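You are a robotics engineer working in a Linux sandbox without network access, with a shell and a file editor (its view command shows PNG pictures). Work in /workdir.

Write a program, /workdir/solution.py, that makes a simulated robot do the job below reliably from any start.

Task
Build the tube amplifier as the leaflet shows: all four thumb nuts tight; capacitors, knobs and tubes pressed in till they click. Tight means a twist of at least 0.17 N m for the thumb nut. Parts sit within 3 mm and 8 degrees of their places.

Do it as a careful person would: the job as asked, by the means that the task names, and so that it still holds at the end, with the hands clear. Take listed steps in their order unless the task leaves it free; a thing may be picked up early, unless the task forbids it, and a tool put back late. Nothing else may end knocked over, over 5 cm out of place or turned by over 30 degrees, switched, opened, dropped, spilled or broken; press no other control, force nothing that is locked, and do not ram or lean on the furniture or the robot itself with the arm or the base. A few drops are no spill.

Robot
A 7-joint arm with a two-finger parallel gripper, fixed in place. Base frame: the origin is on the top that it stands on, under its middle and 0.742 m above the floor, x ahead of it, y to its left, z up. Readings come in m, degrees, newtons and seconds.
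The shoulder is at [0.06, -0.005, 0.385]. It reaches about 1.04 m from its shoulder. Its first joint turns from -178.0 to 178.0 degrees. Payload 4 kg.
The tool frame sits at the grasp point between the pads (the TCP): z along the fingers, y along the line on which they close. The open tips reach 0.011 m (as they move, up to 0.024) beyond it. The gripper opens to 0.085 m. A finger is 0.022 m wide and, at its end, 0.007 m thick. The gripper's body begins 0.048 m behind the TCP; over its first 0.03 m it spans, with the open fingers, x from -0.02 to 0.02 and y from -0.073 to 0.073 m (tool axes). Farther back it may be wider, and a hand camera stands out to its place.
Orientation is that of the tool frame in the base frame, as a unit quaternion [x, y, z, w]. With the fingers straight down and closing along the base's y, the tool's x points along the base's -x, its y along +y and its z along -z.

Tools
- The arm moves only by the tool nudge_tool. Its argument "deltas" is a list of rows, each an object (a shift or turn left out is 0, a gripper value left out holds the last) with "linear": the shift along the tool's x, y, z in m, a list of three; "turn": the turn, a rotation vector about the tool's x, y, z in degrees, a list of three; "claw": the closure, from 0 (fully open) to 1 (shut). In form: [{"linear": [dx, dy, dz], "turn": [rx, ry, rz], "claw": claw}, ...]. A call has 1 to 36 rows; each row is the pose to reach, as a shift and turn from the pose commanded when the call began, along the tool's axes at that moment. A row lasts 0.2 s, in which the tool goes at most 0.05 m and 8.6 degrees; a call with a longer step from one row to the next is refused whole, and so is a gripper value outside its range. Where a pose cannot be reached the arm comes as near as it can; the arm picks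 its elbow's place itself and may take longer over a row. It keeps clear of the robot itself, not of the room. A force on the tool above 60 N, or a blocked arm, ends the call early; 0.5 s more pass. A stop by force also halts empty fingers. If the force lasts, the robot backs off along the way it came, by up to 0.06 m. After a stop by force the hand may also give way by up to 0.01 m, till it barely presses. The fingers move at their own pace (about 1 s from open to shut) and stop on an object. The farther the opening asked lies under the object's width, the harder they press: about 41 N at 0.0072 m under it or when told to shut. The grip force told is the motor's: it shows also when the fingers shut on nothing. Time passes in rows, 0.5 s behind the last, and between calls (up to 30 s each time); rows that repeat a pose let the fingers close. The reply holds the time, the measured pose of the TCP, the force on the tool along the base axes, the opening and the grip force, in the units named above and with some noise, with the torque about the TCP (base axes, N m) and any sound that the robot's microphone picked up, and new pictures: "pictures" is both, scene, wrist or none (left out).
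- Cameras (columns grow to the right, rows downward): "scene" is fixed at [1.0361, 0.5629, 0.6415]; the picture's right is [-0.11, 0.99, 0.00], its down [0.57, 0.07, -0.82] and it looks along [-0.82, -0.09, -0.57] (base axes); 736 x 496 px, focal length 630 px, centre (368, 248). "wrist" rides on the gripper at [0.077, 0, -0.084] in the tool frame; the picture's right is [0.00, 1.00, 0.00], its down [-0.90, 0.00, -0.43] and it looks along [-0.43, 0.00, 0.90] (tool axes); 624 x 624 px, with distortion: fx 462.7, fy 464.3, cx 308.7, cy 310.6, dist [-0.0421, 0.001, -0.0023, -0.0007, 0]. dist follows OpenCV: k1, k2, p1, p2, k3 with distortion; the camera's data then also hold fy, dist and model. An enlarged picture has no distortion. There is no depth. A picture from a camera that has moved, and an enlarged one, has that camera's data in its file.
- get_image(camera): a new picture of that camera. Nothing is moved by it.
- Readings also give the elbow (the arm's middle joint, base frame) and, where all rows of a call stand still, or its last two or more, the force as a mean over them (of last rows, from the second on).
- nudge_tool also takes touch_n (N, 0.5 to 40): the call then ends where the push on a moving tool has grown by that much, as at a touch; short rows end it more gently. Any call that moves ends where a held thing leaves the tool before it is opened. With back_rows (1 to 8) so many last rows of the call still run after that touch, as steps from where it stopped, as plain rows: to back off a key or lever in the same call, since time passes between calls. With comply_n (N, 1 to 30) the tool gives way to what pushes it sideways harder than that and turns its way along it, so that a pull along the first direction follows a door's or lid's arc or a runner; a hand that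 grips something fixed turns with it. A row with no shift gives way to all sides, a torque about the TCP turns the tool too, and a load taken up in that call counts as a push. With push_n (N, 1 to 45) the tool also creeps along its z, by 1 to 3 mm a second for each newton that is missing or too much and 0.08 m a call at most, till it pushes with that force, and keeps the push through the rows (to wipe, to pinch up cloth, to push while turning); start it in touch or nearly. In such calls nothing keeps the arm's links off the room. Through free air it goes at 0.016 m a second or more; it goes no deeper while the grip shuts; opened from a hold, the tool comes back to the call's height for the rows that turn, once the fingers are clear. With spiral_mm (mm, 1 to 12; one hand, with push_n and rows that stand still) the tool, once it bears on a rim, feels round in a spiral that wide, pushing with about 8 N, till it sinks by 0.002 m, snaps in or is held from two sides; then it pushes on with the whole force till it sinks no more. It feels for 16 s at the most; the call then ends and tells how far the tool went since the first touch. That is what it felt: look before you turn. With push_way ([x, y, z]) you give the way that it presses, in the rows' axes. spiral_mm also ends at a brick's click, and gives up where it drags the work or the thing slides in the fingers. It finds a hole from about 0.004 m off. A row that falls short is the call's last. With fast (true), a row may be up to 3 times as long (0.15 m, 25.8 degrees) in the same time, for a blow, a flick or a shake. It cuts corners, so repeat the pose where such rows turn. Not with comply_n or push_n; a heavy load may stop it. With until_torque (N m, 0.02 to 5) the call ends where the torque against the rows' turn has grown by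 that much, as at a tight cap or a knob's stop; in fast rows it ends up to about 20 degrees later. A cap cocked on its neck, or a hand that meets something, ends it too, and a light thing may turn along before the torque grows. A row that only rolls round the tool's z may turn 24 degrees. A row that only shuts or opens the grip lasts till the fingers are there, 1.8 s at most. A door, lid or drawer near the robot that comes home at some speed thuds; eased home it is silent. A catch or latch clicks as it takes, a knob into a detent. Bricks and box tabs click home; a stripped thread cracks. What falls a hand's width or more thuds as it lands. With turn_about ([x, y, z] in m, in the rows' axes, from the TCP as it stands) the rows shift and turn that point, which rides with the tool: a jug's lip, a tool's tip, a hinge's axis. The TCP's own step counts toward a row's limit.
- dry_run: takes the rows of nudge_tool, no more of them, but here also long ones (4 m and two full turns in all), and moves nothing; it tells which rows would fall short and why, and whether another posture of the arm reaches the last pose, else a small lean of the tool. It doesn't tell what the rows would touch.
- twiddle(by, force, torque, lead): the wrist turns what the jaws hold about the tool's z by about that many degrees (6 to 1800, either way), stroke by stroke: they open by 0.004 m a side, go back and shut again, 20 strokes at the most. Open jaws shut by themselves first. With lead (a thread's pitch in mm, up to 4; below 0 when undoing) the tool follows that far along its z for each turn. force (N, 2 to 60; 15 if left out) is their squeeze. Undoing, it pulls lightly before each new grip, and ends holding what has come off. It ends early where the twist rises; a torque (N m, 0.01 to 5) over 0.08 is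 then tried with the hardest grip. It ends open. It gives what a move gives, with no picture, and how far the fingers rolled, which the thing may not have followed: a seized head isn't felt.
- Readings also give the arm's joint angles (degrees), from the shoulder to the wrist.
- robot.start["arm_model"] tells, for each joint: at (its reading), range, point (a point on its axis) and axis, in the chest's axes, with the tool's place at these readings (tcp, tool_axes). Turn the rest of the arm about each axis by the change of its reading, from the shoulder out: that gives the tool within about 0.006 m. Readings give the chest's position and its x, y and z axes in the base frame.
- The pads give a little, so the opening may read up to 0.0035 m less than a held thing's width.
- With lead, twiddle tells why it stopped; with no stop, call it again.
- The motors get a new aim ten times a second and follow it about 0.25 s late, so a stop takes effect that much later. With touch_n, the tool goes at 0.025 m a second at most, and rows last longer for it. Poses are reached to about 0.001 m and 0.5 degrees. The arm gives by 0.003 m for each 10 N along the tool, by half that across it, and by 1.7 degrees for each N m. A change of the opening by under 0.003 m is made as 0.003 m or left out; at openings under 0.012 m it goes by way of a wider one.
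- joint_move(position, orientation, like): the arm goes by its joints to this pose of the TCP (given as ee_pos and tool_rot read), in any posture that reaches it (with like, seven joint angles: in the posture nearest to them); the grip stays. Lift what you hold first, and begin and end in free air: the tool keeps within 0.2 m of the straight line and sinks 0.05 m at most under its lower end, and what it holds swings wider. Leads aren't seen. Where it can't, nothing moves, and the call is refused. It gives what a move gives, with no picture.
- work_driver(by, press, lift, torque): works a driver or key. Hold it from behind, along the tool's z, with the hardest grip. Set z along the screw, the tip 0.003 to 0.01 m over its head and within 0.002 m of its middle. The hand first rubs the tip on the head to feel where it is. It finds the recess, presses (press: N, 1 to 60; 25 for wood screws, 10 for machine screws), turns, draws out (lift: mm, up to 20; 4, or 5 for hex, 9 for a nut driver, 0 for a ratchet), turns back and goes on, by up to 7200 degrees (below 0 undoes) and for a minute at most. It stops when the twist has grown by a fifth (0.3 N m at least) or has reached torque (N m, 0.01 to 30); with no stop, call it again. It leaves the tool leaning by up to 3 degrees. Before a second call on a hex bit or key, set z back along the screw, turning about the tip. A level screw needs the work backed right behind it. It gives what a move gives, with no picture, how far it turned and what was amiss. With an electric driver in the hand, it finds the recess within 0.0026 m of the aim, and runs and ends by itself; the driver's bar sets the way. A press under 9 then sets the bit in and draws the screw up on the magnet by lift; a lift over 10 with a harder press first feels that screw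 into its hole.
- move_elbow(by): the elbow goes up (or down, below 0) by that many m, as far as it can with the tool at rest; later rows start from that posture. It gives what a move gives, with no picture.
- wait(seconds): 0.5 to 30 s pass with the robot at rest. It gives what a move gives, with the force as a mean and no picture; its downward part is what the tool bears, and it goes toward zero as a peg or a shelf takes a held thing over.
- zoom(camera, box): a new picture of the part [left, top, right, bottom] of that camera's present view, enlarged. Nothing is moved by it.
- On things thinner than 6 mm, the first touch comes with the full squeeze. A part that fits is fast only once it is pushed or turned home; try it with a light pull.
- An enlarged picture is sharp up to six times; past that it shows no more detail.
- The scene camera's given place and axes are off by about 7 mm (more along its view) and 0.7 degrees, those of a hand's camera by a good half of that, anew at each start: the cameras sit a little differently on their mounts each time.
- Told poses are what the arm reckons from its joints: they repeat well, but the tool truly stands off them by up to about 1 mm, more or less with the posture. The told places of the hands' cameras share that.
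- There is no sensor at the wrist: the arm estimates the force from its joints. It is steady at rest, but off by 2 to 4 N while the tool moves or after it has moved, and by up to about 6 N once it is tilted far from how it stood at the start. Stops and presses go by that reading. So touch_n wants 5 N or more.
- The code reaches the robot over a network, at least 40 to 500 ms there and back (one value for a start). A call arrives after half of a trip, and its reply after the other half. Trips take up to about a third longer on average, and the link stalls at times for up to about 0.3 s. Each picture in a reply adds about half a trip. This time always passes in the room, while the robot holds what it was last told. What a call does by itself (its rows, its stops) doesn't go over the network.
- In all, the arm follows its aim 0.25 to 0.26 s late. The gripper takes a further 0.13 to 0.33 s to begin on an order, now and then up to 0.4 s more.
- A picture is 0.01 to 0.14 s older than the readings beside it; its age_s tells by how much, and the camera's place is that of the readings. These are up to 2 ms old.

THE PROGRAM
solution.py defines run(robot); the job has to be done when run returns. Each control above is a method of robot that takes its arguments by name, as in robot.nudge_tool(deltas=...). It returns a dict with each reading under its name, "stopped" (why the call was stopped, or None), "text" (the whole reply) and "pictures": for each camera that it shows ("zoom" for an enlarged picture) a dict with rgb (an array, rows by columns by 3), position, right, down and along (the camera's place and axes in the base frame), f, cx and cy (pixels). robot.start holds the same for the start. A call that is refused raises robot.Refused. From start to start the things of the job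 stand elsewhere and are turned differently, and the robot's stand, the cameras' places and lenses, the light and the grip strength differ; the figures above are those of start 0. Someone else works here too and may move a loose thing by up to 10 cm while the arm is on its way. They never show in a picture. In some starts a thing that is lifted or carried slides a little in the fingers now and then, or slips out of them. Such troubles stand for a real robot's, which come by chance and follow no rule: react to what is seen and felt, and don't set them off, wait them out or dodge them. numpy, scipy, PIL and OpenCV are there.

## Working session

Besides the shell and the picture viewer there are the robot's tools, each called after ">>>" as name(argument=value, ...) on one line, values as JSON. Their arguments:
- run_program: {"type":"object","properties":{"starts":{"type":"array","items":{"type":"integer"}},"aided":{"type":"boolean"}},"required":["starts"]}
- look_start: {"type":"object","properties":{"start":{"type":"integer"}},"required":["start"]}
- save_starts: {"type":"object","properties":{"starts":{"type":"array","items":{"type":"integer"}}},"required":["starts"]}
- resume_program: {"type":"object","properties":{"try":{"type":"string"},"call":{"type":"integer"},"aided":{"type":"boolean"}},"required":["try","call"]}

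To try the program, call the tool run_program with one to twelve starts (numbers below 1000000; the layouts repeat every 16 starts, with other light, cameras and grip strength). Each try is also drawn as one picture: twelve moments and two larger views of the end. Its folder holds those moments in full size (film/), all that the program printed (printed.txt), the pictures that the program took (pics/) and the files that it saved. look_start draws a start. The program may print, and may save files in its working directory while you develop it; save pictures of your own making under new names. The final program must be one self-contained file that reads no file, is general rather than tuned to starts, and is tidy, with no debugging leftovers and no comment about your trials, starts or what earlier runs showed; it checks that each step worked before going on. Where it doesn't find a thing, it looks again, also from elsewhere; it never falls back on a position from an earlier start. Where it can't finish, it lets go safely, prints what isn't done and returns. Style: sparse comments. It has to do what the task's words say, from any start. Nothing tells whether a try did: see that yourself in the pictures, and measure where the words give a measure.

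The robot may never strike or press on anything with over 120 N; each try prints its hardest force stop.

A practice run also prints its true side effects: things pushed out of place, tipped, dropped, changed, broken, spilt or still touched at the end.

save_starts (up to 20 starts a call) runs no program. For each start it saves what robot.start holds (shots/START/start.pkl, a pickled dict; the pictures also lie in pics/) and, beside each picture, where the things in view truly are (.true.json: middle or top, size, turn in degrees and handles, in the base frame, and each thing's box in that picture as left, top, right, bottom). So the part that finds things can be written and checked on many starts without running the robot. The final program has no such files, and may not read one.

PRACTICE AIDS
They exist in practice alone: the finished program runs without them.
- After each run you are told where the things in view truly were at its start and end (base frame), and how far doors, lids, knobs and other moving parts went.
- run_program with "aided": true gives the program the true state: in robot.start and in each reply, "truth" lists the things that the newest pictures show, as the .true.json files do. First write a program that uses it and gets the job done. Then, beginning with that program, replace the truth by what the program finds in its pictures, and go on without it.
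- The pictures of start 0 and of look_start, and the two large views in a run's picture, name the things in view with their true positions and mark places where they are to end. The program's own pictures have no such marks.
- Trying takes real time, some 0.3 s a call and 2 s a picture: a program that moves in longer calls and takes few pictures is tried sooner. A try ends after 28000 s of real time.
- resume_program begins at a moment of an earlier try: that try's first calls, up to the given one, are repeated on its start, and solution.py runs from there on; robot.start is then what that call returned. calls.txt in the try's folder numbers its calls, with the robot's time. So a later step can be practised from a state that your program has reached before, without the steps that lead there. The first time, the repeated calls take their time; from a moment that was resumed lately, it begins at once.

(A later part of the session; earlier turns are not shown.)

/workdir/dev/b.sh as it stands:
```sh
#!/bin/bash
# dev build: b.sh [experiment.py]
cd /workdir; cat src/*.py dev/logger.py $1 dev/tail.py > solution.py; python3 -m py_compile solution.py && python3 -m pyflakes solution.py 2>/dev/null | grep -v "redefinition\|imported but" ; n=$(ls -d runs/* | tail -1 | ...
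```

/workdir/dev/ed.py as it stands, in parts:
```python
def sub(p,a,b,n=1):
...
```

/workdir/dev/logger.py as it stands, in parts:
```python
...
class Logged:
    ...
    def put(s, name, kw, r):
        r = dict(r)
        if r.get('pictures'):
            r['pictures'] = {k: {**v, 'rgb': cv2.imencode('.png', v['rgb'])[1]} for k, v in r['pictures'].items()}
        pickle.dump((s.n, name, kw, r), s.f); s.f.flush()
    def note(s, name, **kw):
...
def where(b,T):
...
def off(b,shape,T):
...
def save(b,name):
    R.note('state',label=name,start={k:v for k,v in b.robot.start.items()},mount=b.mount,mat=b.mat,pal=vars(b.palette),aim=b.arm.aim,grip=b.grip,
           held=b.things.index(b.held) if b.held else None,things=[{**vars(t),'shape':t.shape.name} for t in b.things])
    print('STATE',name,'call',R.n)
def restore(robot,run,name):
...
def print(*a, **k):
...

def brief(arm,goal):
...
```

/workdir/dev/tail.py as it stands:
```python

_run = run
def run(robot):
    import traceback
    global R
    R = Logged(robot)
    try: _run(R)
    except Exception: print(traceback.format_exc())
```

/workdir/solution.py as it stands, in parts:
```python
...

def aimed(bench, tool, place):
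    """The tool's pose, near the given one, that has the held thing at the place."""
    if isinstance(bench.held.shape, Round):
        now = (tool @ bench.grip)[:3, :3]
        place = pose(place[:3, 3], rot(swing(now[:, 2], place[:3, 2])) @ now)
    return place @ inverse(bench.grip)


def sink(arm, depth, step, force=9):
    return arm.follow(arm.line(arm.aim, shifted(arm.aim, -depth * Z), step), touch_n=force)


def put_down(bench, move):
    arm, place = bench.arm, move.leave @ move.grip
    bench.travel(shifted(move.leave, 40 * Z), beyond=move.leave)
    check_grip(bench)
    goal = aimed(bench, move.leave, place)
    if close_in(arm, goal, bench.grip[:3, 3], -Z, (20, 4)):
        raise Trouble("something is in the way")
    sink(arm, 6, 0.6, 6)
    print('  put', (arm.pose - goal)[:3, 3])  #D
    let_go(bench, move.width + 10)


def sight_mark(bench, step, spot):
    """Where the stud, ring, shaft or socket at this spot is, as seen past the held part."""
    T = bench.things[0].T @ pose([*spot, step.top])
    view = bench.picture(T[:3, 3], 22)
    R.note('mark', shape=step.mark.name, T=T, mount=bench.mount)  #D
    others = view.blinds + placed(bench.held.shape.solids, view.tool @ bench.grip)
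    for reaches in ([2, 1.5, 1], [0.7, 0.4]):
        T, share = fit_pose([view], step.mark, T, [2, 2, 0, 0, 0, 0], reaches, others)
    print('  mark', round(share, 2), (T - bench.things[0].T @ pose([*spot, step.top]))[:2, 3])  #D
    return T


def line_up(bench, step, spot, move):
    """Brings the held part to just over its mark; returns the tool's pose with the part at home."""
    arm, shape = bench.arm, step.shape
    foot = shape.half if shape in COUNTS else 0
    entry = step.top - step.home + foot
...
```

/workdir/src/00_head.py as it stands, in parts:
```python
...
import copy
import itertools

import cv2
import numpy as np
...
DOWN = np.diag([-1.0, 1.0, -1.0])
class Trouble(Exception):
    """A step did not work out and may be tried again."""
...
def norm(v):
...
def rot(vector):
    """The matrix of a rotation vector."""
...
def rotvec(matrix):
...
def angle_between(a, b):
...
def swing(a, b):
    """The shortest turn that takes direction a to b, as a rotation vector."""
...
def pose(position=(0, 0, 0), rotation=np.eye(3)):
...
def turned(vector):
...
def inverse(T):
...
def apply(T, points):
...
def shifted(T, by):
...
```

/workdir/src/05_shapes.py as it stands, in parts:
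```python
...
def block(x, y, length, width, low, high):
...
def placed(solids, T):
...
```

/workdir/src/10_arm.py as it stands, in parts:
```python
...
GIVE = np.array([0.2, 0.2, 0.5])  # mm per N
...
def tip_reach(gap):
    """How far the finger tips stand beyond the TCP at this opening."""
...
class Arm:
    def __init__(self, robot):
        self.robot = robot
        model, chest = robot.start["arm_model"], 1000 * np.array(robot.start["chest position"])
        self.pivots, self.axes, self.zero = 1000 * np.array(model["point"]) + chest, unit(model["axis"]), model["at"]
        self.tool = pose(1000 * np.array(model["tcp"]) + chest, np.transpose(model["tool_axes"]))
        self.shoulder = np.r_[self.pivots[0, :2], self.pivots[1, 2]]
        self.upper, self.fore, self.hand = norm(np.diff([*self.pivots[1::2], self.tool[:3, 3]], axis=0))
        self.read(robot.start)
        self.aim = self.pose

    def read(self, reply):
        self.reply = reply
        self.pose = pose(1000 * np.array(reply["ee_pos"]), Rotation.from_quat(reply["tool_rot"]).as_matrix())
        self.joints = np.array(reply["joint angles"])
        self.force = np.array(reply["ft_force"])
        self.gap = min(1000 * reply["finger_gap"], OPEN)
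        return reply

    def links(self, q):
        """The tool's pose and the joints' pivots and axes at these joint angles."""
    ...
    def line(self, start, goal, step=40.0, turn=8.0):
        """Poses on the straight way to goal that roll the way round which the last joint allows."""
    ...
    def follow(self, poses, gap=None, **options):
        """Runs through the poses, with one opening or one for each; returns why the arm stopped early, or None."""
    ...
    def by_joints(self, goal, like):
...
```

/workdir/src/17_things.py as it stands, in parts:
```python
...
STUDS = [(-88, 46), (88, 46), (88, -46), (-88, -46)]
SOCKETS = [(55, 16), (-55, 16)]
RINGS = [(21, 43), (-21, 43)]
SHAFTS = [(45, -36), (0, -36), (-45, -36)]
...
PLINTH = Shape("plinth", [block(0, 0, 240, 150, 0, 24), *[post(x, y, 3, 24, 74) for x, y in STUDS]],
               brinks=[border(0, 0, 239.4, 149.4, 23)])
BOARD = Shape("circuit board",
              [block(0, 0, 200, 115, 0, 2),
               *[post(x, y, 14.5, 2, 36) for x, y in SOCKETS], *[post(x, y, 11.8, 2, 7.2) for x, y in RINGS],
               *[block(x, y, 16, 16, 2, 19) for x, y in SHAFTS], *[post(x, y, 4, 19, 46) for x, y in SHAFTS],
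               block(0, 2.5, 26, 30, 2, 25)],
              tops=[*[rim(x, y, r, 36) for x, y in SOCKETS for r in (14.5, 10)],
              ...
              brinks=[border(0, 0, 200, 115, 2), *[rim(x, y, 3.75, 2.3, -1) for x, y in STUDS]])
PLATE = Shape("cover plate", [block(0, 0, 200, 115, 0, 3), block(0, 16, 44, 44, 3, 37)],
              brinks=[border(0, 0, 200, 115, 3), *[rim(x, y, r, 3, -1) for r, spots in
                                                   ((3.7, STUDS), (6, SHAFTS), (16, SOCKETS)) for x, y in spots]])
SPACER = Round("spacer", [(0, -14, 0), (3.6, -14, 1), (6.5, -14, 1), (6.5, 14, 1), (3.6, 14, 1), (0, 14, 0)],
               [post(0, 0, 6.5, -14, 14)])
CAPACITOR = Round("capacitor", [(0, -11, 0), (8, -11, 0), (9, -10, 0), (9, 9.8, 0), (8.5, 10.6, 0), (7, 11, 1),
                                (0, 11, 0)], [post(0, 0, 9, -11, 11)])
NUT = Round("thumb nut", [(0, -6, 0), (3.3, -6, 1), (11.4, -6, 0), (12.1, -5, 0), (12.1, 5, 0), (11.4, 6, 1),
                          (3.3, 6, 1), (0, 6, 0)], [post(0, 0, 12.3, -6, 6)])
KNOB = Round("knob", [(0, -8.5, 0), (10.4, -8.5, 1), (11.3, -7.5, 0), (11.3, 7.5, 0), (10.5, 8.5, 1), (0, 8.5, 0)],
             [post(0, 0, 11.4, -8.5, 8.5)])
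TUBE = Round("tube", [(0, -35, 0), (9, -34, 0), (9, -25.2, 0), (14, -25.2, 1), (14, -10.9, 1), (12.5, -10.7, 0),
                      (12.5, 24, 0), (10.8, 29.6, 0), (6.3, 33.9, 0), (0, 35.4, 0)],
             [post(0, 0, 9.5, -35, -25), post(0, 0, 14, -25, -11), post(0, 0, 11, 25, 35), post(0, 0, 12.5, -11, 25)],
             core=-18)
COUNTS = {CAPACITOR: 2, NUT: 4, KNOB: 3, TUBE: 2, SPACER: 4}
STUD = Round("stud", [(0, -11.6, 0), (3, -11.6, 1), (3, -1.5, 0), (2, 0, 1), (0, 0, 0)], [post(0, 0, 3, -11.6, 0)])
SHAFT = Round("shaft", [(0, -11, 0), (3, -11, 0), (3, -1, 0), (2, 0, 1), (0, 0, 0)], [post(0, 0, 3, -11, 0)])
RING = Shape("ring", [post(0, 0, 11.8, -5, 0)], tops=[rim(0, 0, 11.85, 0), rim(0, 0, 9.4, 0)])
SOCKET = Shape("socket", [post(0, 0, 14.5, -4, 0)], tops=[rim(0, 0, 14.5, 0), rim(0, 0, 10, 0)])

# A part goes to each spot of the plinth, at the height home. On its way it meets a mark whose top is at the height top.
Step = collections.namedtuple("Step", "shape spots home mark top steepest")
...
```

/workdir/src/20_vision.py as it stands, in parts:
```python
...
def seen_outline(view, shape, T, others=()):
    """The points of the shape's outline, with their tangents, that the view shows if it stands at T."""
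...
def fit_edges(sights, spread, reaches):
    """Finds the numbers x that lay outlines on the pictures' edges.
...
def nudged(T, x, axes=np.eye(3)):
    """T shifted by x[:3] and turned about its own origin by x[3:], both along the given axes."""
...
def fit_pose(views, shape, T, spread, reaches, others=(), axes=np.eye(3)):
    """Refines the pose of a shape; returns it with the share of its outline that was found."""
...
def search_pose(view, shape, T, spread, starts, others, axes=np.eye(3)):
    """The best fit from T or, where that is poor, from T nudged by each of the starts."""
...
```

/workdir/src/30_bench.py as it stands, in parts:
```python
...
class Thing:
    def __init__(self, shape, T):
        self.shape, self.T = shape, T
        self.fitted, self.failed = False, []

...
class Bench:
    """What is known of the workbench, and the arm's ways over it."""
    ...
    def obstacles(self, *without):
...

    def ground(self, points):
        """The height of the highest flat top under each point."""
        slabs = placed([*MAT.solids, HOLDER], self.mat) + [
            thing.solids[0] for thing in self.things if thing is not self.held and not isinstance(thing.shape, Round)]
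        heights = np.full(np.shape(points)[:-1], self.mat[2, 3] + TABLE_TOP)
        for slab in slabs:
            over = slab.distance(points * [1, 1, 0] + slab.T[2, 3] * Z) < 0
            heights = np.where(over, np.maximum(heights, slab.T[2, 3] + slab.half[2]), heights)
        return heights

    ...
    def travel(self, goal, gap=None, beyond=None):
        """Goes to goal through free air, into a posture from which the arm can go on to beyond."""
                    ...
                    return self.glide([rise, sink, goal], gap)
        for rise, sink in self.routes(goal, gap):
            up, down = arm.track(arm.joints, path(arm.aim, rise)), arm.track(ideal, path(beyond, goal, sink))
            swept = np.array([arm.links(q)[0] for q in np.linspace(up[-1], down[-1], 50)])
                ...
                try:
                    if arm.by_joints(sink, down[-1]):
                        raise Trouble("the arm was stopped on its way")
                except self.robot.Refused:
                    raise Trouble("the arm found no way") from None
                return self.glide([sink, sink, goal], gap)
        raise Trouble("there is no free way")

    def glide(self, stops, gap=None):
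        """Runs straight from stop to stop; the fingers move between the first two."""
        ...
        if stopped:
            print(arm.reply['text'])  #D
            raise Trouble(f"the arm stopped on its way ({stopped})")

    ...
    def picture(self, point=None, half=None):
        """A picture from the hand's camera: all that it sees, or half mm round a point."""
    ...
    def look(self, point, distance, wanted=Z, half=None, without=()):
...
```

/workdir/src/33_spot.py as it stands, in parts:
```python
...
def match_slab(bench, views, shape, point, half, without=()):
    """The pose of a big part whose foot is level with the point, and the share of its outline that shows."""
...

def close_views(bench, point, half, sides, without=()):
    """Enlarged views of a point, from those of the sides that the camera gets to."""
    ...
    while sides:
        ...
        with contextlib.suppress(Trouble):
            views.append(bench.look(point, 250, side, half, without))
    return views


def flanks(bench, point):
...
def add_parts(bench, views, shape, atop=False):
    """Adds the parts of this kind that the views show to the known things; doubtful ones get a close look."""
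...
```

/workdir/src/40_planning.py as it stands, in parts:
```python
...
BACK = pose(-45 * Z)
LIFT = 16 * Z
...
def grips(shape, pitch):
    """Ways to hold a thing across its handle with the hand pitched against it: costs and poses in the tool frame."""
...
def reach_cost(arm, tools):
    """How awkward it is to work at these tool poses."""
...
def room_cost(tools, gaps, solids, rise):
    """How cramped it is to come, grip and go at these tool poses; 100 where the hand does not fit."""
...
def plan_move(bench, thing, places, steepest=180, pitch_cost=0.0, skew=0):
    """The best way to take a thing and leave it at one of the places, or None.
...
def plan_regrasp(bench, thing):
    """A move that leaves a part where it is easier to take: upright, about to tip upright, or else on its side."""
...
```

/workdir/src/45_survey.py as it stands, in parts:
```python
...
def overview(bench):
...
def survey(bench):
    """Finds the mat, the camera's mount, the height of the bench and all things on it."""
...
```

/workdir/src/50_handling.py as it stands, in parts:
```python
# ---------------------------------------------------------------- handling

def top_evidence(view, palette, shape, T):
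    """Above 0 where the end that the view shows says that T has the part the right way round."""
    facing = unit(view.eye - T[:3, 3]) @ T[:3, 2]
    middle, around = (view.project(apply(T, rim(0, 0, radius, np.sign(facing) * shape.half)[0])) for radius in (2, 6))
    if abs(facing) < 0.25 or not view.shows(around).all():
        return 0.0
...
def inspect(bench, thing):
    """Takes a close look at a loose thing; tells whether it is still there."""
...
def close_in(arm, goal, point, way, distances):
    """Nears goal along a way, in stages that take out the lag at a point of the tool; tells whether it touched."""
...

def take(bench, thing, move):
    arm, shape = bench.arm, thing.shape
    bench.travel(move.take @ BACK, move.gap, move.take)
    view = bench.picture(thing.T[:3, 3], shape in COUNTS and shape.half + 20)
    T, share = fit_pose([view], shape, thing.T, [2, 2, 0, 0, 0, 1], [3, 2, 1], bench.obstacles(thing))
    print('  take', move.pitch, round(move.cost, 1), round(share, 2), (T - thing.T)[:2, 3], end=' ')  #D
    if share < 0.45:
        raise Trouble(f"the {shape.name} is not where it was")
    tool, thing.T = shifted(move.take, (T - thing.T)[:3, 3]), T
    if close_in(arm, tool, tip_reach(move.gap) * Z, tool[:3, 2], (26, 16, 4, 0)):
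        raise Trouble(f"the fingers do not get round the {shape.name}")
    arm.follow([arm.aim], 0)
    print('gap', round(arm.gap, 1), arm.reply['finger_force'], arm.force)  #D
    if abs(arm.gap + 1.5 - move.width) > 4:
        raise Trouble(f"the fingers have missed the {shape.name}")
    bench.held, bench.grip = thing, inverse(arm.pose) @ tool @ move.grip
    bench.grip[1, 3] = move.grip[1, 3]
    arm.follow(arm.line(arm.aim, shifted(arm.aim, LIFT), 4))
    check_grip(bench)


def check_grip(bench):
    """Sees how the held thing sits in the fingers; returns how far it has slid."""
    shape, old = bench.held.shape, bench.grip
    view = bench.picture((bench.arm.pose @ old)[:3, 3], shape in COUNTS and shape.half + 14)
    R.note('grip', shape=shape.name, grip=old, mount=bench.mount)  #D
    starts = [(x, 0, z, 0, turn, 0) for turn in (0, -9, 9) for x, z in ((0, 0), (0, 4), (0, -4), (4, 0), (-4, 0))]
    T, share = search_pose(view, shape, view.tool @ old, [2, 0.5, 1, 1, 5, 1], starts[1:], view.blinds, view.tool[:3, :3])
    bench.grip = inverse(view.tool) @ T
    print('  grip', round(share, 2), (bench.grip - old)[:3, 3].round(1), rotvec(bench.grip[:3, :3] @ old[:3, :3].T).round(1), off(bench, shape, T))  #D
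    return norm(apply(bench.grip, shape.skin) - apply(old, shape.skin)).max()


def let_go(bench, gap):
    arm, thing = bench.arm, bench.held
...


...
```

```bash
cd /workdir
python3 - <<'E'
exec(open('dev/ed.py').read())
sub('17','block(0, 16, 44, 44, 3, 37)','block(0, 16, 46, 46, 3, 37)')
s=open('src/17_things.py').read(); s=s[:s.index('# A part goes')]+'''# A part goes to each spot of the plinth, at the height home, over a mark whose top is at the height top.
# It slides on till it is at most slack short of home; the hand may lean by up to steepest.
Step = collections.namedtuple("Step", "shape spots home mark top slack steepest")
STEPS = [Step(BOARD, [(0, 0)], 31, STUD, 74, 2, 35),
         Step(CAPACITOR, RINGS, 45, RING, 38.4, 2.8, 45),
         Step(SPACER, STUDS, 47.4, STUD, 74, 2, 45),
         Step(PLATE, [(0, 0)], 61.6, STUD, 74, 2, 35),
         Step(NUT, STUDS, 70.6, STUD, 74, 7.8, 0),
         Step(KNOB, SHAFTS, 74, SHAFT, 77, 6, 35),
         Step(TUBE, SOCKETS, 92, SOCKET, 67, 6, 60)]


'''
open('src/17_things.py','w').write(s)
sub('10','''        self.read(robot.start)
''','''        self.clicked = False
        self.read(robot.start)
''')
sub('10','''        return reply

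''','''        for sound in re.findall("snap|click|pop", reply.get("heard", "")):
            self.clicked = sound != "pop"
        return reply

''')
sub('00','import itertools\n','import itertools\nimport re\n')
put('50','''
def take(bench, thing, move):
    arm, shape = bench.arm, thing.shape
    bench.travel(move.take @ BACK, move.gap, move.take)
    view = bench.picture(thing.T[:3, 3], shape in COUNTS and shape.half + 20)
    R.note('take', shape=shape.name, T=thing.T)  #D
    T, share = search_pose(view, shape, thing.T, [2, 2, 0, *[3 * (shape in COUNTS)] * 2, 3], AROUND, bench.obstacles(thing))
    print('  take', move.pitch, round(move.cost, 1), round(share, 2), (T - thing.T)[:2, 3], end=' ')  #D
    if share < FOUND:
        raise Trouble(f"the {shape.name} is not where it was")
    tool, thing.T = shifted(move.take, (T - thing.T)[:3, 3]), T
    thing.failed.append((move.width, move.pitch))
    if close_in(arm, tool, tip_reach(move.gap) * Z, tool[:3, 2], (26, 16, 4, 0)):
        raise Trouble(f"the fingers do not get round the {shape.name}")
    arm.follow([arm.aim], 0)
    print('gap', round(arm.gap, 1), arm.reply['finger_force'], arm.force)  #D
    if abs(arm.gap + 1 - move.width) > 3.5:
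        arm.follow([arm.aim], move.gap)
        raise Trouble(f"the fingers have missed the {shape.name}")
    bench.held, bench.grip = thing, inverse(arm.pose) @ tool @ move.grip
    bench.grip[1, 3] = move.grip[1, 3]
    thing.failed.pop()
    thing.way_back = move._replace(leave=tool)
    arm.follow(arm.line(arm.aim, shifted(arm.aim, LIFT), 4))
    check_grip(bench)
''')
sub('50','''    shape, old = bench.held.shape, bench.grip
''','''    shape, old = bench.held.shape, bench.grip
    if bench.arm.gap < 6:
        raise Trouble(f"the {shape.name} has slipped out")
''')
sub('50','''    """Sees how the held thing sits in the fingers; returns how far it has slid."""''','''    """Sees how the held thing sits in the fingers."""''')
sub('50','''    bench.grip = inverse(view.tool) @ T
    print('  grip', round(share, 2), (bench.grip - old)[:3, 3].round(1), rotvec(bench.grip[:3, :3] @ old[:3, :3].T).round(1), off(bench, shape, T))  #D
    return norm(apply(bench.grip, shape.skin) - apply(old, shape.skin)).max()
''','''    new = inverse(view.tool) @ T  #D
    print('  grip', round(share, 2), (new - old)[:3, 3].round(1), rotvec(new[:3, :3] @ old[:3, :3].T).round(1), off(bench, shape, T))  #D
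    if share < FOUND:
        raise Trouble(f"the {shape.name} does not sit in the fingers as it should")
    bench.grip = inverse(view.tool) @ T
''')
sub('50','''handling

''','''handling

FOUND = 0.55
AROUND = [(x, y, 0, 0, 0, 0) for x, y in ((3, 0), (-3, 0), (0, 3), (0, -3))]


''')
s=open('src/50_handling.py').read(); s=s[:s.index('def let_go')]+'''def aimed(bench, tool, place):
    """The tool's pose, near the given one, that has the held thing at the place."""
    if bench.held.shape in COUNTS:
        now = (tool @ bench.grip)[:3, :3]
        place = pose(place[:3, 3], rot(swing(now[:, 2], place[:3, 2])) @ now)
    return place @ inverse(bench.grip)


def sink(arm, depth, step, force=9):
    return arm.follow(arm.line(arm.aim, shifted(arm.aim, -depth * Z), step), touch_n=force)


def let_go(bench):
    arm, thing = bench.arm, bench.held
    thing.T, bench.held = arm.pose @ bench.grip, None
    arm.follow([arm.aim], arm.gap + 8)


def back_off(arm):
    arm.follow(arm.line(arm.aim, arm.aim @ BACK, 10))


def put_down(bench, move):
    arm, place = bench.arm, move.leave @ move.grip
    bench.travel(shifted(move.leave, 40 * Z), beyond=move.leave)
    with contextlib.suppress(Trouble):
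        check_grip(bench)
    goal = aimed(bench, move.leave, place)
    if not close_in(arm, goal, bench.grip[:3, 3], -Z, (20, 14, 4)):
        sink(arm, 12, 0.6, 6)
    print('  put', (arm.pose - goal)[:3, 3], where(bench, place))  #D
    let_go(bench)
    back_off(arm)


def free_hand(bench):
    """Gets the hand empty and clear after a mishap."""
    arm, thing = bench.arm, bench.held
    if thing and arm.gap > 6:
        arm.follow(arm.line(arm.aim, shifted(arm.aim, 50 * Z), 3), touch_n=25)
        with contextlib.suppress(Trouble):
            return put_down(bench, thing.way_back)
    if thing and arm.gap > 6:
        sink(arm, 300, 4)
        let_go(bench)
    elif thing:
        thing.T, bench.held = arm.pose @ bench.grip, None
        thing.T[2, 3] = bench.ground(thing.T[:3, 3])
    back_off(arm)


def seek(bench, thing):
    """Looks for a thing that is gone from its place: nearby at first, then all over the bench."""
    shape, point = thing.shape, thing.T[:3, 3]
    if shape not in COUNTS:
        thing.T, _ = match_slab(bench, overview(bench), shape, bench.mat[:3, 3], 580, [thing])
        return
    bench.things.remove(thing)
    add_parts(bench, close_views(bench, point, None, flanks(bench, point), distance=360), shape)


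def fetch(bench, step, place):
    """Takes a loose part in a grip that can bring it to the place, if need be by way of other grips."""
    shape = step.shape

    def plan(thing):
        return plan_move(bench, thing, [place], step.steepest, 0.05)

    for _ in range(10):
        if not bench.loose(shape):
            add_parts(bench, overview(bench), shape, atop=True)
        if not bench.loose(shape):
            raise Trouble(f"no {shape.name} is to be seen")
        thing = min(bench.loose(shape), key=lambda one: 30 * len(one.failed) + (plan(one) or [50])[0])
        if not inspect(bench, thing):
            seek(bench, thing)
        elif move := plan(thing):
            take(bench, thing, move)
            return move
        elif move := plan_regrasp(bench, thing):
            take(bench, thing, move)
            put_down(bench, move)
        else:
            thing.failed.append(None)
    raise Trouble(f"there is no way to grip the {shape.name}")


'''
open('src/50_handling.py','w').write(s)
sub('33','def close_views(bench, point, half, sides, without=()):','def close_views(bench, point, half, sides, without=(), distance=250):')
sub('33','bench.look(point, 250, side','bench.look(point, distance, side')
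sub('30','self.fitted, self.failed = False, []','self.fitted, self.failed, self.way_back = shape is PLINTH, [], None')
sub('30','''    def ground(self''','''    def loose(self, shape):
        return [thing for thing in self.things if thing.shape is shape and not thing.fitted]

    def built(self):
        return [thing for thing in self.things if thing.fitted]

    def ground(self''')
E
cat > src/55_fitting.py <<'E'
# ---------------------------------------------------------------- building

def move_plinth(bench, change):
    for thing in bench.built():
        thing.T = change @ thing.T


def sight_plinth(bench):
    """Finds what is built so far by its topmost big part, wherever it stands now."""
    top = [thing for thing in bench.built() if thing.shape not in COUNTS][-1]
    point = top.T[:3, 3]
    views = close_views(bench, point, None, flanks(bench, point), bench.built(), 330)
    T, share = match_slab(bench, views, top.shape, point, 280, bench.built())
    print('plinth', round(share, 2), where(bench, T))  #D
    if share < 0.5:
        raise Trouble("the plinth is not to be seen")
    if top.shape is PLINTH and T[:3, 0] @ top.T[:3, 0] < 0:
        T = T @ turned(180 * Z)
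    move_plinth(bench, T @ inverse(top.T))


def sight_studs(bench):
    """Finds the plinth's place to a fraction of a mm by its studs."""
    plinth = bench.things[0]
    whole = bench.look(apply(plinth.T, 50 * Z), 270, without=bench.built())
    T, _ = fit_pose([whole], PLINTH, plinth.T, [4, 4, 0, 0, 0, 2], [5, 3, 2])
    tips = [pose([x, y, 74]) for x, y in STUDS]
    views = [bench.picture(apply(T @ tip, -4 * Z), 20) for tip in tips]
    for reaches in ([3, 2, 1.5], [1, 0.6]):
        sights = [(view, *seen_outline(view, STUD, T @ tip),
                   lambda x, back=view.back, tip=tip: back @ nudged(T, x) @ tip) for view, tip in zip(views, tips)]
        x, share = fit_edges(sights, [3, 3, 0, 0, 0, 2], reaches)
        T = nudged(T, x)
    print('studs', round(share, 2), (T - plinth.T)[:3, 3], off(bench, PLINTH, T))  #D
    if share < 0.7:
        raise Trouble("the studs are not where they were")
    move_plinth(bench, T @ inverse(plinth.T))


def sight_mark(bench, step, spot):
    """Where the stud, ring, shaft or socket at this spot is, as seen past the held part."""
    T = bench.things[0].T @ pose([*spot, step.top])
    view = bench.picture(T[:3, 3], 22)
    R.note('mark', shape=step.mark.name, T=T, mount=bench.mount)  #D
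    others = view.blinds + placed(step.shape.solids, view.tool @ bench.grip)
    T, share = search_pose(view, step.mark, T, [2, 2, 0, 0, 0, 0], AROUND, others)
    print('  mark', round(share, 2), (T - bench.things[0].T @ pose([*spot, step.top]))[:2, 3])  #D
    if share < FOUND:
        raise Trouble(f"the {step.mark.name} is not where it was")
    return T


def line_up(bench, step, spot, move):
    """Brings the held part to just over its mark; returns its place at home and the tool's pose for that."""
    foot = step.shape.half if step.shape in COUNTS else 0
    entry = step.top - step.home + foot
    place = bench.things[0].T @ pose([*spot, step.home])
    goal = aimed(bench, move.leave, place)
    bench.travel(shifted(goal, (entry + 35) * Z), beyond=goal)
    check_grip(bench)
    if step.shape in COUNTS:
        place = shifted(sight_mark(bench, step, spot), (step.home - step.top) * Z)
    goal = aimed(bench, goal, place)
    if close_in(bench.arm, shifted(goal, entry * Z), apply(bench.grip, -foot * Z), -Z, (14, 8, 4.5, 2)):
        raise Trouble("something is in the way")
    return place, goal


def slide_on(bench, goal, slack):
    """Lowers the held part till it is about home; where it catches, it feels round for the way."""
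    arm = bench.arm
    for _ in range(4):
        if not sink(arm, 6, 0.6):
            sink(arm, (arm.aim - goal)[2, 3] + 7, 1.2)
        brief(arm, goal)  #D
        if (arm.pose - goal)[2, 3] < slack:
            return
        arm.follow([arm.aim] * 2, push_n=9, spiral_mm=4, push_way=(-arm.aim[2, :3]).tolist())
        brief(arm, goal)  #D
        arm.follow(arm.line(arm.aim, shifted(arm.aim, arm.force * GIVE), 3))
        arm.aim = arm.pose
    raise Trouble(f"the {bench.held.shape.name} does not go on")


def press_home(bench, thing):
    """Presses on a part with the shut finger tips, ever harder, till it clicks."""
    arm = bench.arm
    top = apply(thing.T, thing.shape.half * Z) + tip_reach(0) * Z
    tools = pose(top, rot(np.arange(0, 360, 10)[:, None] * Z) @ DOWN)
    cost = (reach_cost(arm, tools) + room_cost(tools, [0], bench.obstacles(thing), LIFT)
            + angle_between(tools[:, :3, 0], arm.pose[:3, 0]) / 200)
    tool = tools[cost.argmin()]
    bench.travel(shifted(tool, 30 * Z), 0, tool)
    if not close_in(arm, tool, tip_reach(0) * Z, -Z, (14, 8)):
        sink(arm, 16, 0.8, 7)
    brief(arm, tool)  #D
    touch = arm.aim
    for force in (14, 22, 30, 38, 45, 51, 54):
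        if arm.clicked or (arm.pose - tool)[2, 3] < -5:
            break
        arm.follow(arm.line(arm.aim, shifted(arm.aim, (arm.force - force * Z) * GIVE), 1))
    brief(arm, tool)  #D
    arm.follow([*arm.line(arm.aim, touch, 3), *arm.line(touch, shifted(touch, 45 * Z), 10)])


def screw_down(bench, thing):
    """Turns a nut that sits on its stud till the twist says that it is tight."""
    arm = bench.arm
    for _ in range(6):
        level = rot(swing(arm.pose[:3, 2], -Z)) @ arm.pose[:3, :3]
        close_in(arm, pose(apply(thing.T, (tip_reach(24) - 1) * Z), level), tip_reach(24) * Z, -Z, (1, 0))
        stopped = arm.read(bench.robot.twiddle(by=1800, lead=1, torque=0.28))["stopped"]
        arm.aim = arm.pose
        brief(arm, thing.T)  #D
        if stopped:
            break
    back_off(arm)
    if "torque asked for" not in str(stopped):
        raise Trouble("the thumb nut does not get tight")


def check_seat(bench, thing):
    """Makes sure that a part sits where it was meant to go."""
    shape = thing.shape
    view = bench.look(thing.T[:3, 3], 220, flanks(bench, thing.T[:3, 3])[0], shape in COUNTS and shape.half + 15, [thing])
    R.note('after', shape=shape.name, T=thing.T)  #D
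    starts = [(0, 0, rise, 0, 0, 0) for rise in (3, 6)]
    T, share = search_pose(view, shape, thing.T, [0.7, 0.7, 3, 1, 1, 1], starts, bench.obstacles(thing))
    print('  seat', round(share, 2), (T - thing.T)[:3, 3].round(1), angle_between(T[:3, 2], Z).round(1), 'home', off(bench, shape, thing.T))  #D


def fit_part(bench, step, spot):
    arm, shape = bench.arm, step.shape
    if shape not in COUNTS:
        sight_studs(bench)
    move = fetch(bench, step, bench.things[0].T @ pose([*spot, step.home]))
    thing, arm.clicked = bench.held, False
    place, goal = line_up(bench, step, spot, move)
    slide_on(bench, goal, step.slack)
    let_go(bench)
    thing.T = place
    if shape is NUT:
        screw_down(bench, thing)
    else:
        back_off(arm)
    if shape in (CAPACITOR, KNOB, TUBE) and not arm.clicked:
        press_home(bench, thing)
    check_seat(bench, thing)
    thing.fitted = True


def build(bench, jobs):
    while jobs:
        step, spot = jobs[0]
        print('==', step.shape.name, spot, 't', bench.arm.reply['time'])  #D
        bench.arm.read(bench.robot.wait(seconds=0.5)); save(bench, str(len(jobs)))  #D
        for attempt in range(3):
            try:
                if attempt:
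                    sight_plinth(bench)
                fit_part(bench, step, spot)
                break
            except Trouble as trouble:
                print(f"TROUBLE {step.shape.name}: {trouble}", R.n)
                free_hand(bench)
        else:
            return
        jobs.pop(0)


def run(robot):
    bench = Bench(robot)
    jobs = [(step, spot) for step in STEPS for spot in step.spots]
    survey(bench)
    build(bench, jobs)
    print("Not done: " + ", ".join(step.shape.name for step, _ in jobs) if jobs else "The amplifier is built.")
E
cat > dev/res.sh <<'E'
#!/bin/bash
# res.sh RUN LABEL NJOBS_LEFT [python statements]
cat > /workdir/dev/r.py <<EOF
def run(robot):
    b=restore(robot,'$1','$2'); arm=b.arm; b.things[0].fitted=True
    jobs=[(step, spot) for step in STEPS for spot in step.spots][-$3:]
    $4
    build(b,jobs); print('left',len(jobs))
EOF
/workdir/dev/b.sh dev/r.py
E
chmod +x dev/res.sh
sed -i 's/        cv2.imencode/XX/' dev/logger.py
dev/res.sh 018_start8 nut 5 "b.held.T=b.things[0].T@pose([-88,46,70.6]); b.held.fitted=True; th=b.held; b.held=None; arm.aim=arm.pose; back_off(arm); check_seat(b,th)"
```

```text
(no output)
```

>>> resume_program(try="019_start8", call=332, aided=true)

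```text
start 8: the program ran to its end; ended at 784 s after 39 calls; force stops 0; side effects: none; picture: runs/021_start8/film.png
truly, at the start (base frame, m): amplifier plinth middle [0.452, 0.296, 0.045], turned 2.0 degrees; circuit board middle [0.19, 0.357, 0.031], turned 2.0 degrees; cover plate middle [0.721, 0.32, 0.027], turned 2.0 degrees; brass spacer middle [0.12, 0.219, 0.022], turned 2.0 degrees; brass spacer middle [0.169, 0.221, 0.022], turned 2.0 degrees; brass spacer middle [0.286, 0.133, 0.013], turned 38.0 degrees; brass spacer middle [0.415, 0.084, 0.013], turned -24.0 degrees; capacitor middle [0.313, 0.402, 0.017], turned -129.0 degrees; capacitor middle [0.478, 0.427, 0.019], turned 2.0 degrees; thumb nut middle [0.613, 0.166, 0.014], turned 86.0 degrees; thumb nut middle [0.681, 0.136, 0.005], turned -155.0 degrees; thumb nut middle [0.664, 0.069, 0.005], turned -126.0 degrees; thumb nut middle [0.792, 0.182, 0.014], turned -71.0 degrees; amplifier tube middle [0.534, 0.434, 0.022], turned -75.0 degrees; amplifier tube middle [0.786, 0.566, 0.013], turned 39.0 degrees; control knob middle [0.434, 0.17, 0.017], turned 107.0 degrees
truly, at the end (base frame, m): amplifier plinth middle [0.452, 0.296, 0.045], turned 2.0 degrees; circuit board middle [0.453, 0.296, 0.062], turned 2.0 degrees; cover plate middle [0.453, 0.296, 0.088], turned 3.0 degrees; brass spacer middle [0.543, 0.253, 0.056], turned 2.0 degrees; thumb nut middle [0.613, 0.166, 0.014], turned 86.0 degrees; thumb nut middle [0.681, 0.136, 0.005], turned -155.0 degrees; thumb nut middle [0.363, 0.338, 0.079], turned -95.0 degrees; thumb nut middle [0.792, 0.182, 0.014], turned -71.0 degrees; amplifier tube middle [0.534, 0.434, 0.022], turned -75.0 degrees;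 amplifier tube middle [0.786, 0.566, 0.013], turned 39.0 degrees; control knob middle [0.499, 0.262, 0.083], turned 67.0 degrees; control knob middle [0.382, 0.128, 0.008], turned 165.0 degrees; control knob middle [0.333, 0.131, 0.008], turned -67.0 degrees; project board middle [0.452, 0.306, 0.01], turned 2.0 degrees; amplifier leaflet middle [0.443, 0.571, 0.132], turned 2.0 degrees
```

```bash
cd /workdir; cat runs/021_*/out.txt | cut -c1-200 | head -90
```

```text
 seat 0.67 [-1.1 0.6 2.] 0.4 home ERR[1.5 0. -0.5]
== knob (45, -36) t 729.7
STATE 5 call 327
inspect knob 0.67 [-21.2 -135.2 8.9] t0 h-1.9 up 1.83 ERR[0.2 0.2 -0.2]
 take 0 1.4 0.64 [-0.11 -0.37]  lag [-0.3 0.1 -0.] gap 22.1 35.9 [1.7 -1. -2.3]
 grip 0.88 [-0.2 0. 0.8] [0.1 -0.7 0.] ERR[-0.2 -0.7 -1.]
 grip 0.85 [0.2 -0. -0.2] [0. 0.4 -0.] ERR[0.4 -0.1 -0.9]
 mark 0.96 [0.34 0.96]
 lag [-0.2 -0.2 -0.6]  > [0.2 0.2 1.5] F [1.3 -0.5 0.2] T [-0.12, 0.2, 0.03] 22.1 stopped in row 11: touch
 lag [0.1 0.1 0.1]  > [-0. 0.3 2.1] F [0.2 -1.3 0.3] T [0.11, 0.09, -0.05] 0.0 stopped in row 14: touch
 > [-0. 0.1 0.6] F [-6.3 -4.3 27.1] T [0.01, 0.28, -0.14] 0.0 heard: snap
 seat 0.71 [-0.2 0.2 1.4] 0.3 home ERR[0.8 0.1 -1.1]
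== knob (0, -36) t 782.5
Traceback (most recent call last):
 File "solution.py", line 1725, in run
 try: _run(R)
 ~~~~^^^
 File "solution.py", line 1718, in run
 build(b,jobs); print('left',len(jobs))
 ~~~~~^^^^^^^^
 File "solution.py", line 1628, in build
 bench.arm.read(bench.robot.wait(seconds=0.5)); save(bench, str(len(jobs))) #D
 ~~~~^^^^^^^^^^^^^^^^^^^^^^^
 File "solution.py", line 1685, in save
 R.note('state',label=name,start={k:v for k,v in b.robot.start.items()},mount=b.mount,mat=b.mat,pal=vars(b.palette),aim=b.arm.aim,grip=b.grip,
 ~~~~~~^^^^^^^^^^^^^^^^^^^^^^^^^^^^^^^^^^^^^^^^^^^^^^^^^^^^^^^^^^^^^^^^^^^^^^^^^^^^^^^^^^^^^^^^^^^^^^^^^^^^^^^^^^^^^^^^^^^^^^^^^^^^^^^^^^^^^^^
 File "solution.py", line 1662, in note
 pickle.dump((s.n, 'note:' + name, kw, {}), s.f); s.f.flush()
 ~~~~~~~~~~~^^^^^^^^^^^^^^^^^^^^^^^^^^^^^^^^^^^^
_pickle.PicklingError: Can't pickle <class '<run_path>.Move'>: import of module '<run_path>' failed
```

```bash
cd /workdir; ls runs | tail -3; python3 - <<'E'
exec(open('dev/ed.py').read())
sub('dev/logger.py',"{**vars(t),'shape':t.shape.name}","{**vars(t),'shape':t.shape.name,'way_back':None}")
sub('dev/logger.py',"start={k:v for k,v in b.robot.start.items()},","start={k:v for k,v in b.robot.start.items() if k!='pictures'}|{'pictures':{'wrist':{**b.robot.start['pictures']['wrist'],'rgb':np.zeros((624,624,0),np.uint8)}}},")
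sub('17','Step(KNOB, SHAFTS, 74, SHAFT, 77, 6, 35)','Step(KNOB, SHAFTS, 75, SHAFT, 77, 3.5, 35)')
E
dev/res.sh 018_start8 nut 5 "b.held.T=b.things[0].T@pose([-88,46,70.6]); b.held.fitted=True; th=b.held; b.held=None; arm.aim=arm.pose; back_off(arm)"
```

```text
019_start8
020_start8
021_start8
```

>>> resume_program(try="019_start8", call=332, aided=true)

```text
start 8: the program ran to its end; ended at 1146 s after 244 calls; force stops 0; side effects: none; picture: runs/022_start8/film.png
truly, at the start (base frame, m): amplifier plinth middle [0.452, 0.296, 0.045], turned 2.0 degrees; circuit board middle [0.19, 0.357, 0.031], turned 2.0 degrees; cover plate middle [0.721, 0.32, 0.027], turned 2.0 degrees; brass spacer middle [0.12, 0.219, 0.022], turned 2.0 degrees; brass spacer middle [0.169, 0.221, 0.022], turned 2.0 degrees; brass spacer middle [0.286, 0.133, 0.013], turned 38.0 degrees; brass spacer middle [0.415, 0.084, 0.013], turned -24.0 degrees; capacitor middle [0.313, 0.402, 0.017], turned -129.0 degrees; capacitor middle [0.478, 0.427, 0.019], turned 2.0 degrees; thumb nut middle [0.613, 0.166, 0.014], turned 86.0 degrees; thumb nut middle [0.681, 0.136, 0.005], turned -155.0 degrees; thumb nut middle [0.664, 0.069, 0.005], turned -126.0 degrees; thumb nut middle [0.792, 0.182, 0.014], turned -71.0 degrees; amplifier tube middle [0.534, 0.434, 0.022], turned -75.0 degrees; amplifier tube middle [0.786, 0.566, 0.013], turned 39.0 degrees; control knob middle [0.434, 0.17, 0.017], turned 107.0 degrees
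truly, at the end (base frame, m): amplifier plinth middle [0.453, 0.296, 0.045], turned 2.0 degrees; circuit board middle [0.453, 0.297, 0.062], turned 2.0 degrees; cover plate middle [0.453, 0.296, 0.088], turned 3.0 degrees; brass spacer middle [0.367, 0.246, 0.056], turned 52.0 degrees; brass spacer middle [0.543, 0.254, 0.056], turned 2.0 degrees; thumb nut middle [0.613, 0.166, 0.014], turned 86.0 degrees; thumb nut middle [0.681, 0.136, 0.005], turned -155.0 degrees; thumb nut middle [0.363, 0.338, 0.079], turned -95.0 degrees; thumb nut middle [0.793, 0.182, 0.014], turned -71.0 degrees; amplifier tube middle [0.507, 0.315, 0.1], turned 91.0 degrees; amplifier tube middle [0.397, 0.31, 0.1], turned -50.0 degrees; control knob middle [0.499, 0.262, 0.083], turned 63.0 degrees; control knob middle [0.455, 0.261, 0.083], turned 166.0 degrees; control knob middle [0.41, 0.259, 0.083], turned 50.0 degrees; project board middle [0.452, 0.306, 0.01], turned 2.0 degrees; amplifier leaflet middle [0.443, 0.571, 0.132], turned 2.0 degrees
```

```bash
cd /workdir; f=$(ls -d runs/* | tail -1); echo $f; sed -n '/knob (0/,$p' $f/out.txt | cut -c1-200 | head -90
```

```text
runs/022_start8
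== knob (0, -36) t 780.4
STATE 4 call 360
inspect knob 0.64 [-75.3 -175.5 -0.8] t0 h-1.9 up 1.8 ERR[0.4 0.2 -0.9]
 take 0 1.5 0.68 [-0.11 -0.22]  lag [0.1 -0.2 0.1] gap 22.1 36.0 [0.4 1.2 -1.3]
 grip 0.85 [-0.6 0.1 0.8] [0. -1. -0.] ERR[0.6 -1.3 -1.7]
 grip 0.84 [0.5 0. -0.5] [-0.2 0.4 -0.] ERR[0.7 -1.1 -0.9]
 mark 0.98 [0.5 0.76]
 lag [-0.2 -0.2 -0.3]  > [0.6 -0.3 0.3] F [0.2 1.2 -0.3] T [-0.18, -0.04, 0.08] 22.1 stopped in row 11: touch
 lag [0.3 -0. -0.1]  > [0.5 0. 0.7] F [0.7 -0.2 -0.6] T [-0.13, 0.24, 0.0] 0.0 stopped in row 15: touch
 > [0.2 0.1 -0.4] F [-2.6 -2. 11.5] T [-0.23, 0.35, 0.01] 0.0 heard: snap
 seat 0.73 [-0.1 0.2 0.2] 0.4 home ERR[1. 0.2 -0.1]
== knob (-45, -36) t 831.5
STATE 3 call 393
inspect knob 0.62 [-123.6 -171.6 -0.6] t0 h-1.9 up 1.84 ERR[0.9 -0.5 -0.8]
 take -10 3.2 0.65 [-0.13 0.29]  lag [0.5 -0.2 0.3] gap 22.9 36.0 [1.2 0.2 -1.5]
 grip 0.71 [0.3 -0. 0.3] [0.1 -0.5 0.] ERR[0.7 -0.1 -0.6]
 grip 0.69 [0.4 0.1 -0.3] [-0.1 0.6 -0.] ERR[0.7 0.4 0.1]
 mark 0.93 [0.67 0.8]
 lag [-0. -0.1 0.3]  > [0.6 0.1 1.] F [0.3 0.9 -0.6] T [-0.24, 0.11, 0.09] 22.9 stopped in row 10: touch
 lag [0.2 -0. 0.2]  > [-0.1 0.4 1.] F [-0.2 -0.8 -0.4] T [0.13, 0.0, -0.01] 0.0 stopped in row 13: touch
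 > [-0.3 0.4 -0.5] F [-5.7 -3.8 21.7] T [0.07, 0.03, -0.05] 0.0 heard: snap
 seat 0.7 [-0.5 0.1 0.1] 0.5 home ERR[0.2 -0.5 -0.1]
== tube (55, 16) t 884.6
STATE 2 call 427
inspect tube 0.58 [87.9 124.8 13.5] t93 h3.3 up 1 ERR[1.6 -0.2 -0.6]
 take -90 0.8 0.65 [-0.55 -0.17]  lag [0.4 -0.2 0.6] gap 24.7 35.5 [-1.4 -0.8 1.9]
 grip 0.65 [0.1 0.1 0.3] [0. 1.4 -0.1] ERR[0.9 -0.1 -0.]
 grip 0.75 [-1. 0. 0.2] [0. 2.1 0.2] ERR[0.6 -1.4 -0.2]
 lag [0.6 0.2 0.5]  put [-0.04 0.06 0.43] [80. -370. 4.6] t92 h120.9
inspect tube 0.37 [79.7 -368.4 3.6] t91 h117.3 up 1 ERR[0.7 0.6 -0.5]
 take 35 5.5 0.66 [-0.49 -0.87]  lag [-0.4 0.3 0.4] gap 24.7 35.7 [0. -0.2 -1.9]
 grip 0.75 [0. 0. -0.1] [0. -1.7 -0.] ERR[0.3 -0.6 -0.9]
 grip 0.71 [-0.1 0. -0.] [-0.1 0.8 0.1] ERR[-0.2 -1. -0.1]
 mark 0.99 [0.17 1.24]
 lag [0.1 -0.2 0.5]  > [0.1 -0.8 1.1] F [0.8 -2.2 -0.6] T [-0.14, -0.06, 0.04] 24.7 stopped in row 11: touch
 lag [0.1 -0. 0.]  > [0.2 0.1 1.] F [0.7 0.5 -0.4] T [-0.13, 0.16, 0.03] 0.0 stopped in row 17: touch
 > [0.7 0.4 -0.8] F [-4.9 -3.7 20.2] T [-0.42, 0.43, -0.11] 0.0 heard: snap
 seat 0.76 [0.5 -0.3 -0.6] 0.2 home ERR[0.7 -0.3 -0.1]
== tube (-55, 16) t 980.8
STATE 1 call 482
inspect tube 0.38 [343. 247.9 4.] t92 h-54.3 up 1 ERR[0.5 -0.7 -1.1]
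 take 90 9.9 0.66 [0.63 -0.16]  lag [-0.1 0.8 -0.3] gap 70.5 35.8 [-0.7 1.7 1.1]
 grip 0.79 [0.3 0.3 1.] [-0.2 -0.1 -0.4] ERR[0.4 -0.6 -0.7]
 grip 0.72 [-0. -0.1 0.1] [0.3 9.6 -0.] ERR[0.3 -0.7 -0.5]
 lag [0.3 -0.1 0.7]  put [-0.27 -0.12 -1.31] [140. -290. 4.6] t92 h-129.7
inspect tube 0.46 [140.1 -289.7 2.8] t95 h-130.1 up 1 ERR[0.4 0.2 -1.3]
 JOINTS [-7. 86. 33. 101. 64. -97. -10.]  take 30 6.6 0.65 [0.07 0.13]  lag [-0.4 0.1 0.] gap 24.7 35.7 [1.3 0.5 -1.3]
 grip 0.69 [0.2 0.1 -0.4] [0.2 -3.9 -0.1] ERR[0.6 -0.8 -1.6]
 JOINTS [43. 60. -0. 70. 0. 76. -1.] TROUBLE tube: the arm found no way 519
 grip 0.75 [0. 0.1 -0.] [0.2 -0.2 -0.1] ERR[0.1 -0.5 -1.]
 lag [0. -0.1 -0.4]  put [0.23 -0.05 2.1] [140.1 -289.5 2.8] t95 h-130.1
 JOINTS [28. 24. -0. 100. -3. 46. -59.] plinth 0.59 [1.3 -10.3 61.4] t0 h0.6
inspect tube 0.43 [140.1 -289.9 3.9] t91 h-130.7 up 1 ERR[0.4 -1. -0.2]
 take 35 5.4 0.64 [-0.31 0.01]  lag [0.1 0.1 -0.1] gap 24.7 35.7 [1. 0.6 -1.8]
 grip 0.78 [-0.7 0.1 0.8] [0.2 -0.9 -0.1] ERR[0.2 -0.1 -1.3]
 grip 0.73 [0.1 0. -0.2] [0. -0.2 -0.] ERR[0.7 -0.4 0.4]
 mark 0.87 [-0.06 0.56]
 lag [-0.1 0.2 -0.3]  > [-0.1 -0.4 1.] F [0.7 -2.7 -0.1] T [-0.27, 0.08, 0.04] 24.7 stopped in row 12: touch
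 lag [-0.4 -0.7 -0.2]  > [0.2 0.9 0.8] F [1.4 0.4 -1.2] T [0.0, 0.24, -0.01] 0.0 stopped in row 16: touch
 > [0.9 0.7 -0.7] F [-3.6 -4.7 22.3] T [-0.22, 0.44, -0.16] 0.0 heard: snap
 seat 0.74 [0.8 0.2 -0.5] 0.3 home ERR[0.8 0. -0.1]
left 0
```

```bash
cd /workdir; python3 - <<'E'
exec(open('dev/ed.py').read())
sub('30','''                try:
                    if arm.by_joints(sink, down[-1]):
                        raise Trouble("the arm was stopped on its way")
                except self.robot.Refused:
                    raise Trouble("the arm found no way") from None
                return self.glide([sink, sink, goal], gap)
''','''                with contextlib.suppress(self.robot.Refused):
                    if arm.by_joints(sink, down[-1]):
                        raise Trouble("the arm was stopped on its way")
                    return self.glide([sink, sink, goal], gap)
''')
sub('30',"            print(arm.reply['text'])  #D\n","")
E
cat > dev/sum.py <<'E'
import sys,glob,re,numpy as np
for d in sorted(sum((glob.glob('/workdir/runs/'+a+'_*') for a in sys.argv[1:]),[]),key=lambda d:(d.split('/')[-1][:3],int(d.split('start')[-1]))):
    t=open(d+'/out.txt').read(); n=int(d.split('start')[-1])
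    lo=lambda k:min([float(x) for x in re.findall(k,t)] or [9])
    print(d.split('/')[-1],'L',n%16,'| puts',t.count(' put ['),'spir',t.count('tool went'),'jm',t.count('JOINTS'),'| min insp',lo(r'inspect \D+([\d.]+)'),'take',lo(r'take \S+ \S+ ([\d.]+)'),'grip',lo(r'grip ([\d.]+)'),'mark',lo(r'mark ([\d.]+)'),'seat',lo(r'seat ([\d.]+)'),'|',t.strip().split('\n')[-1][:70])
    for l in re.findall(r'(?:TROUBLE|PUSH).*',t)[:7]: print('    ',l[:150])
E
dev/b.sh
```

```text
(no output)
```

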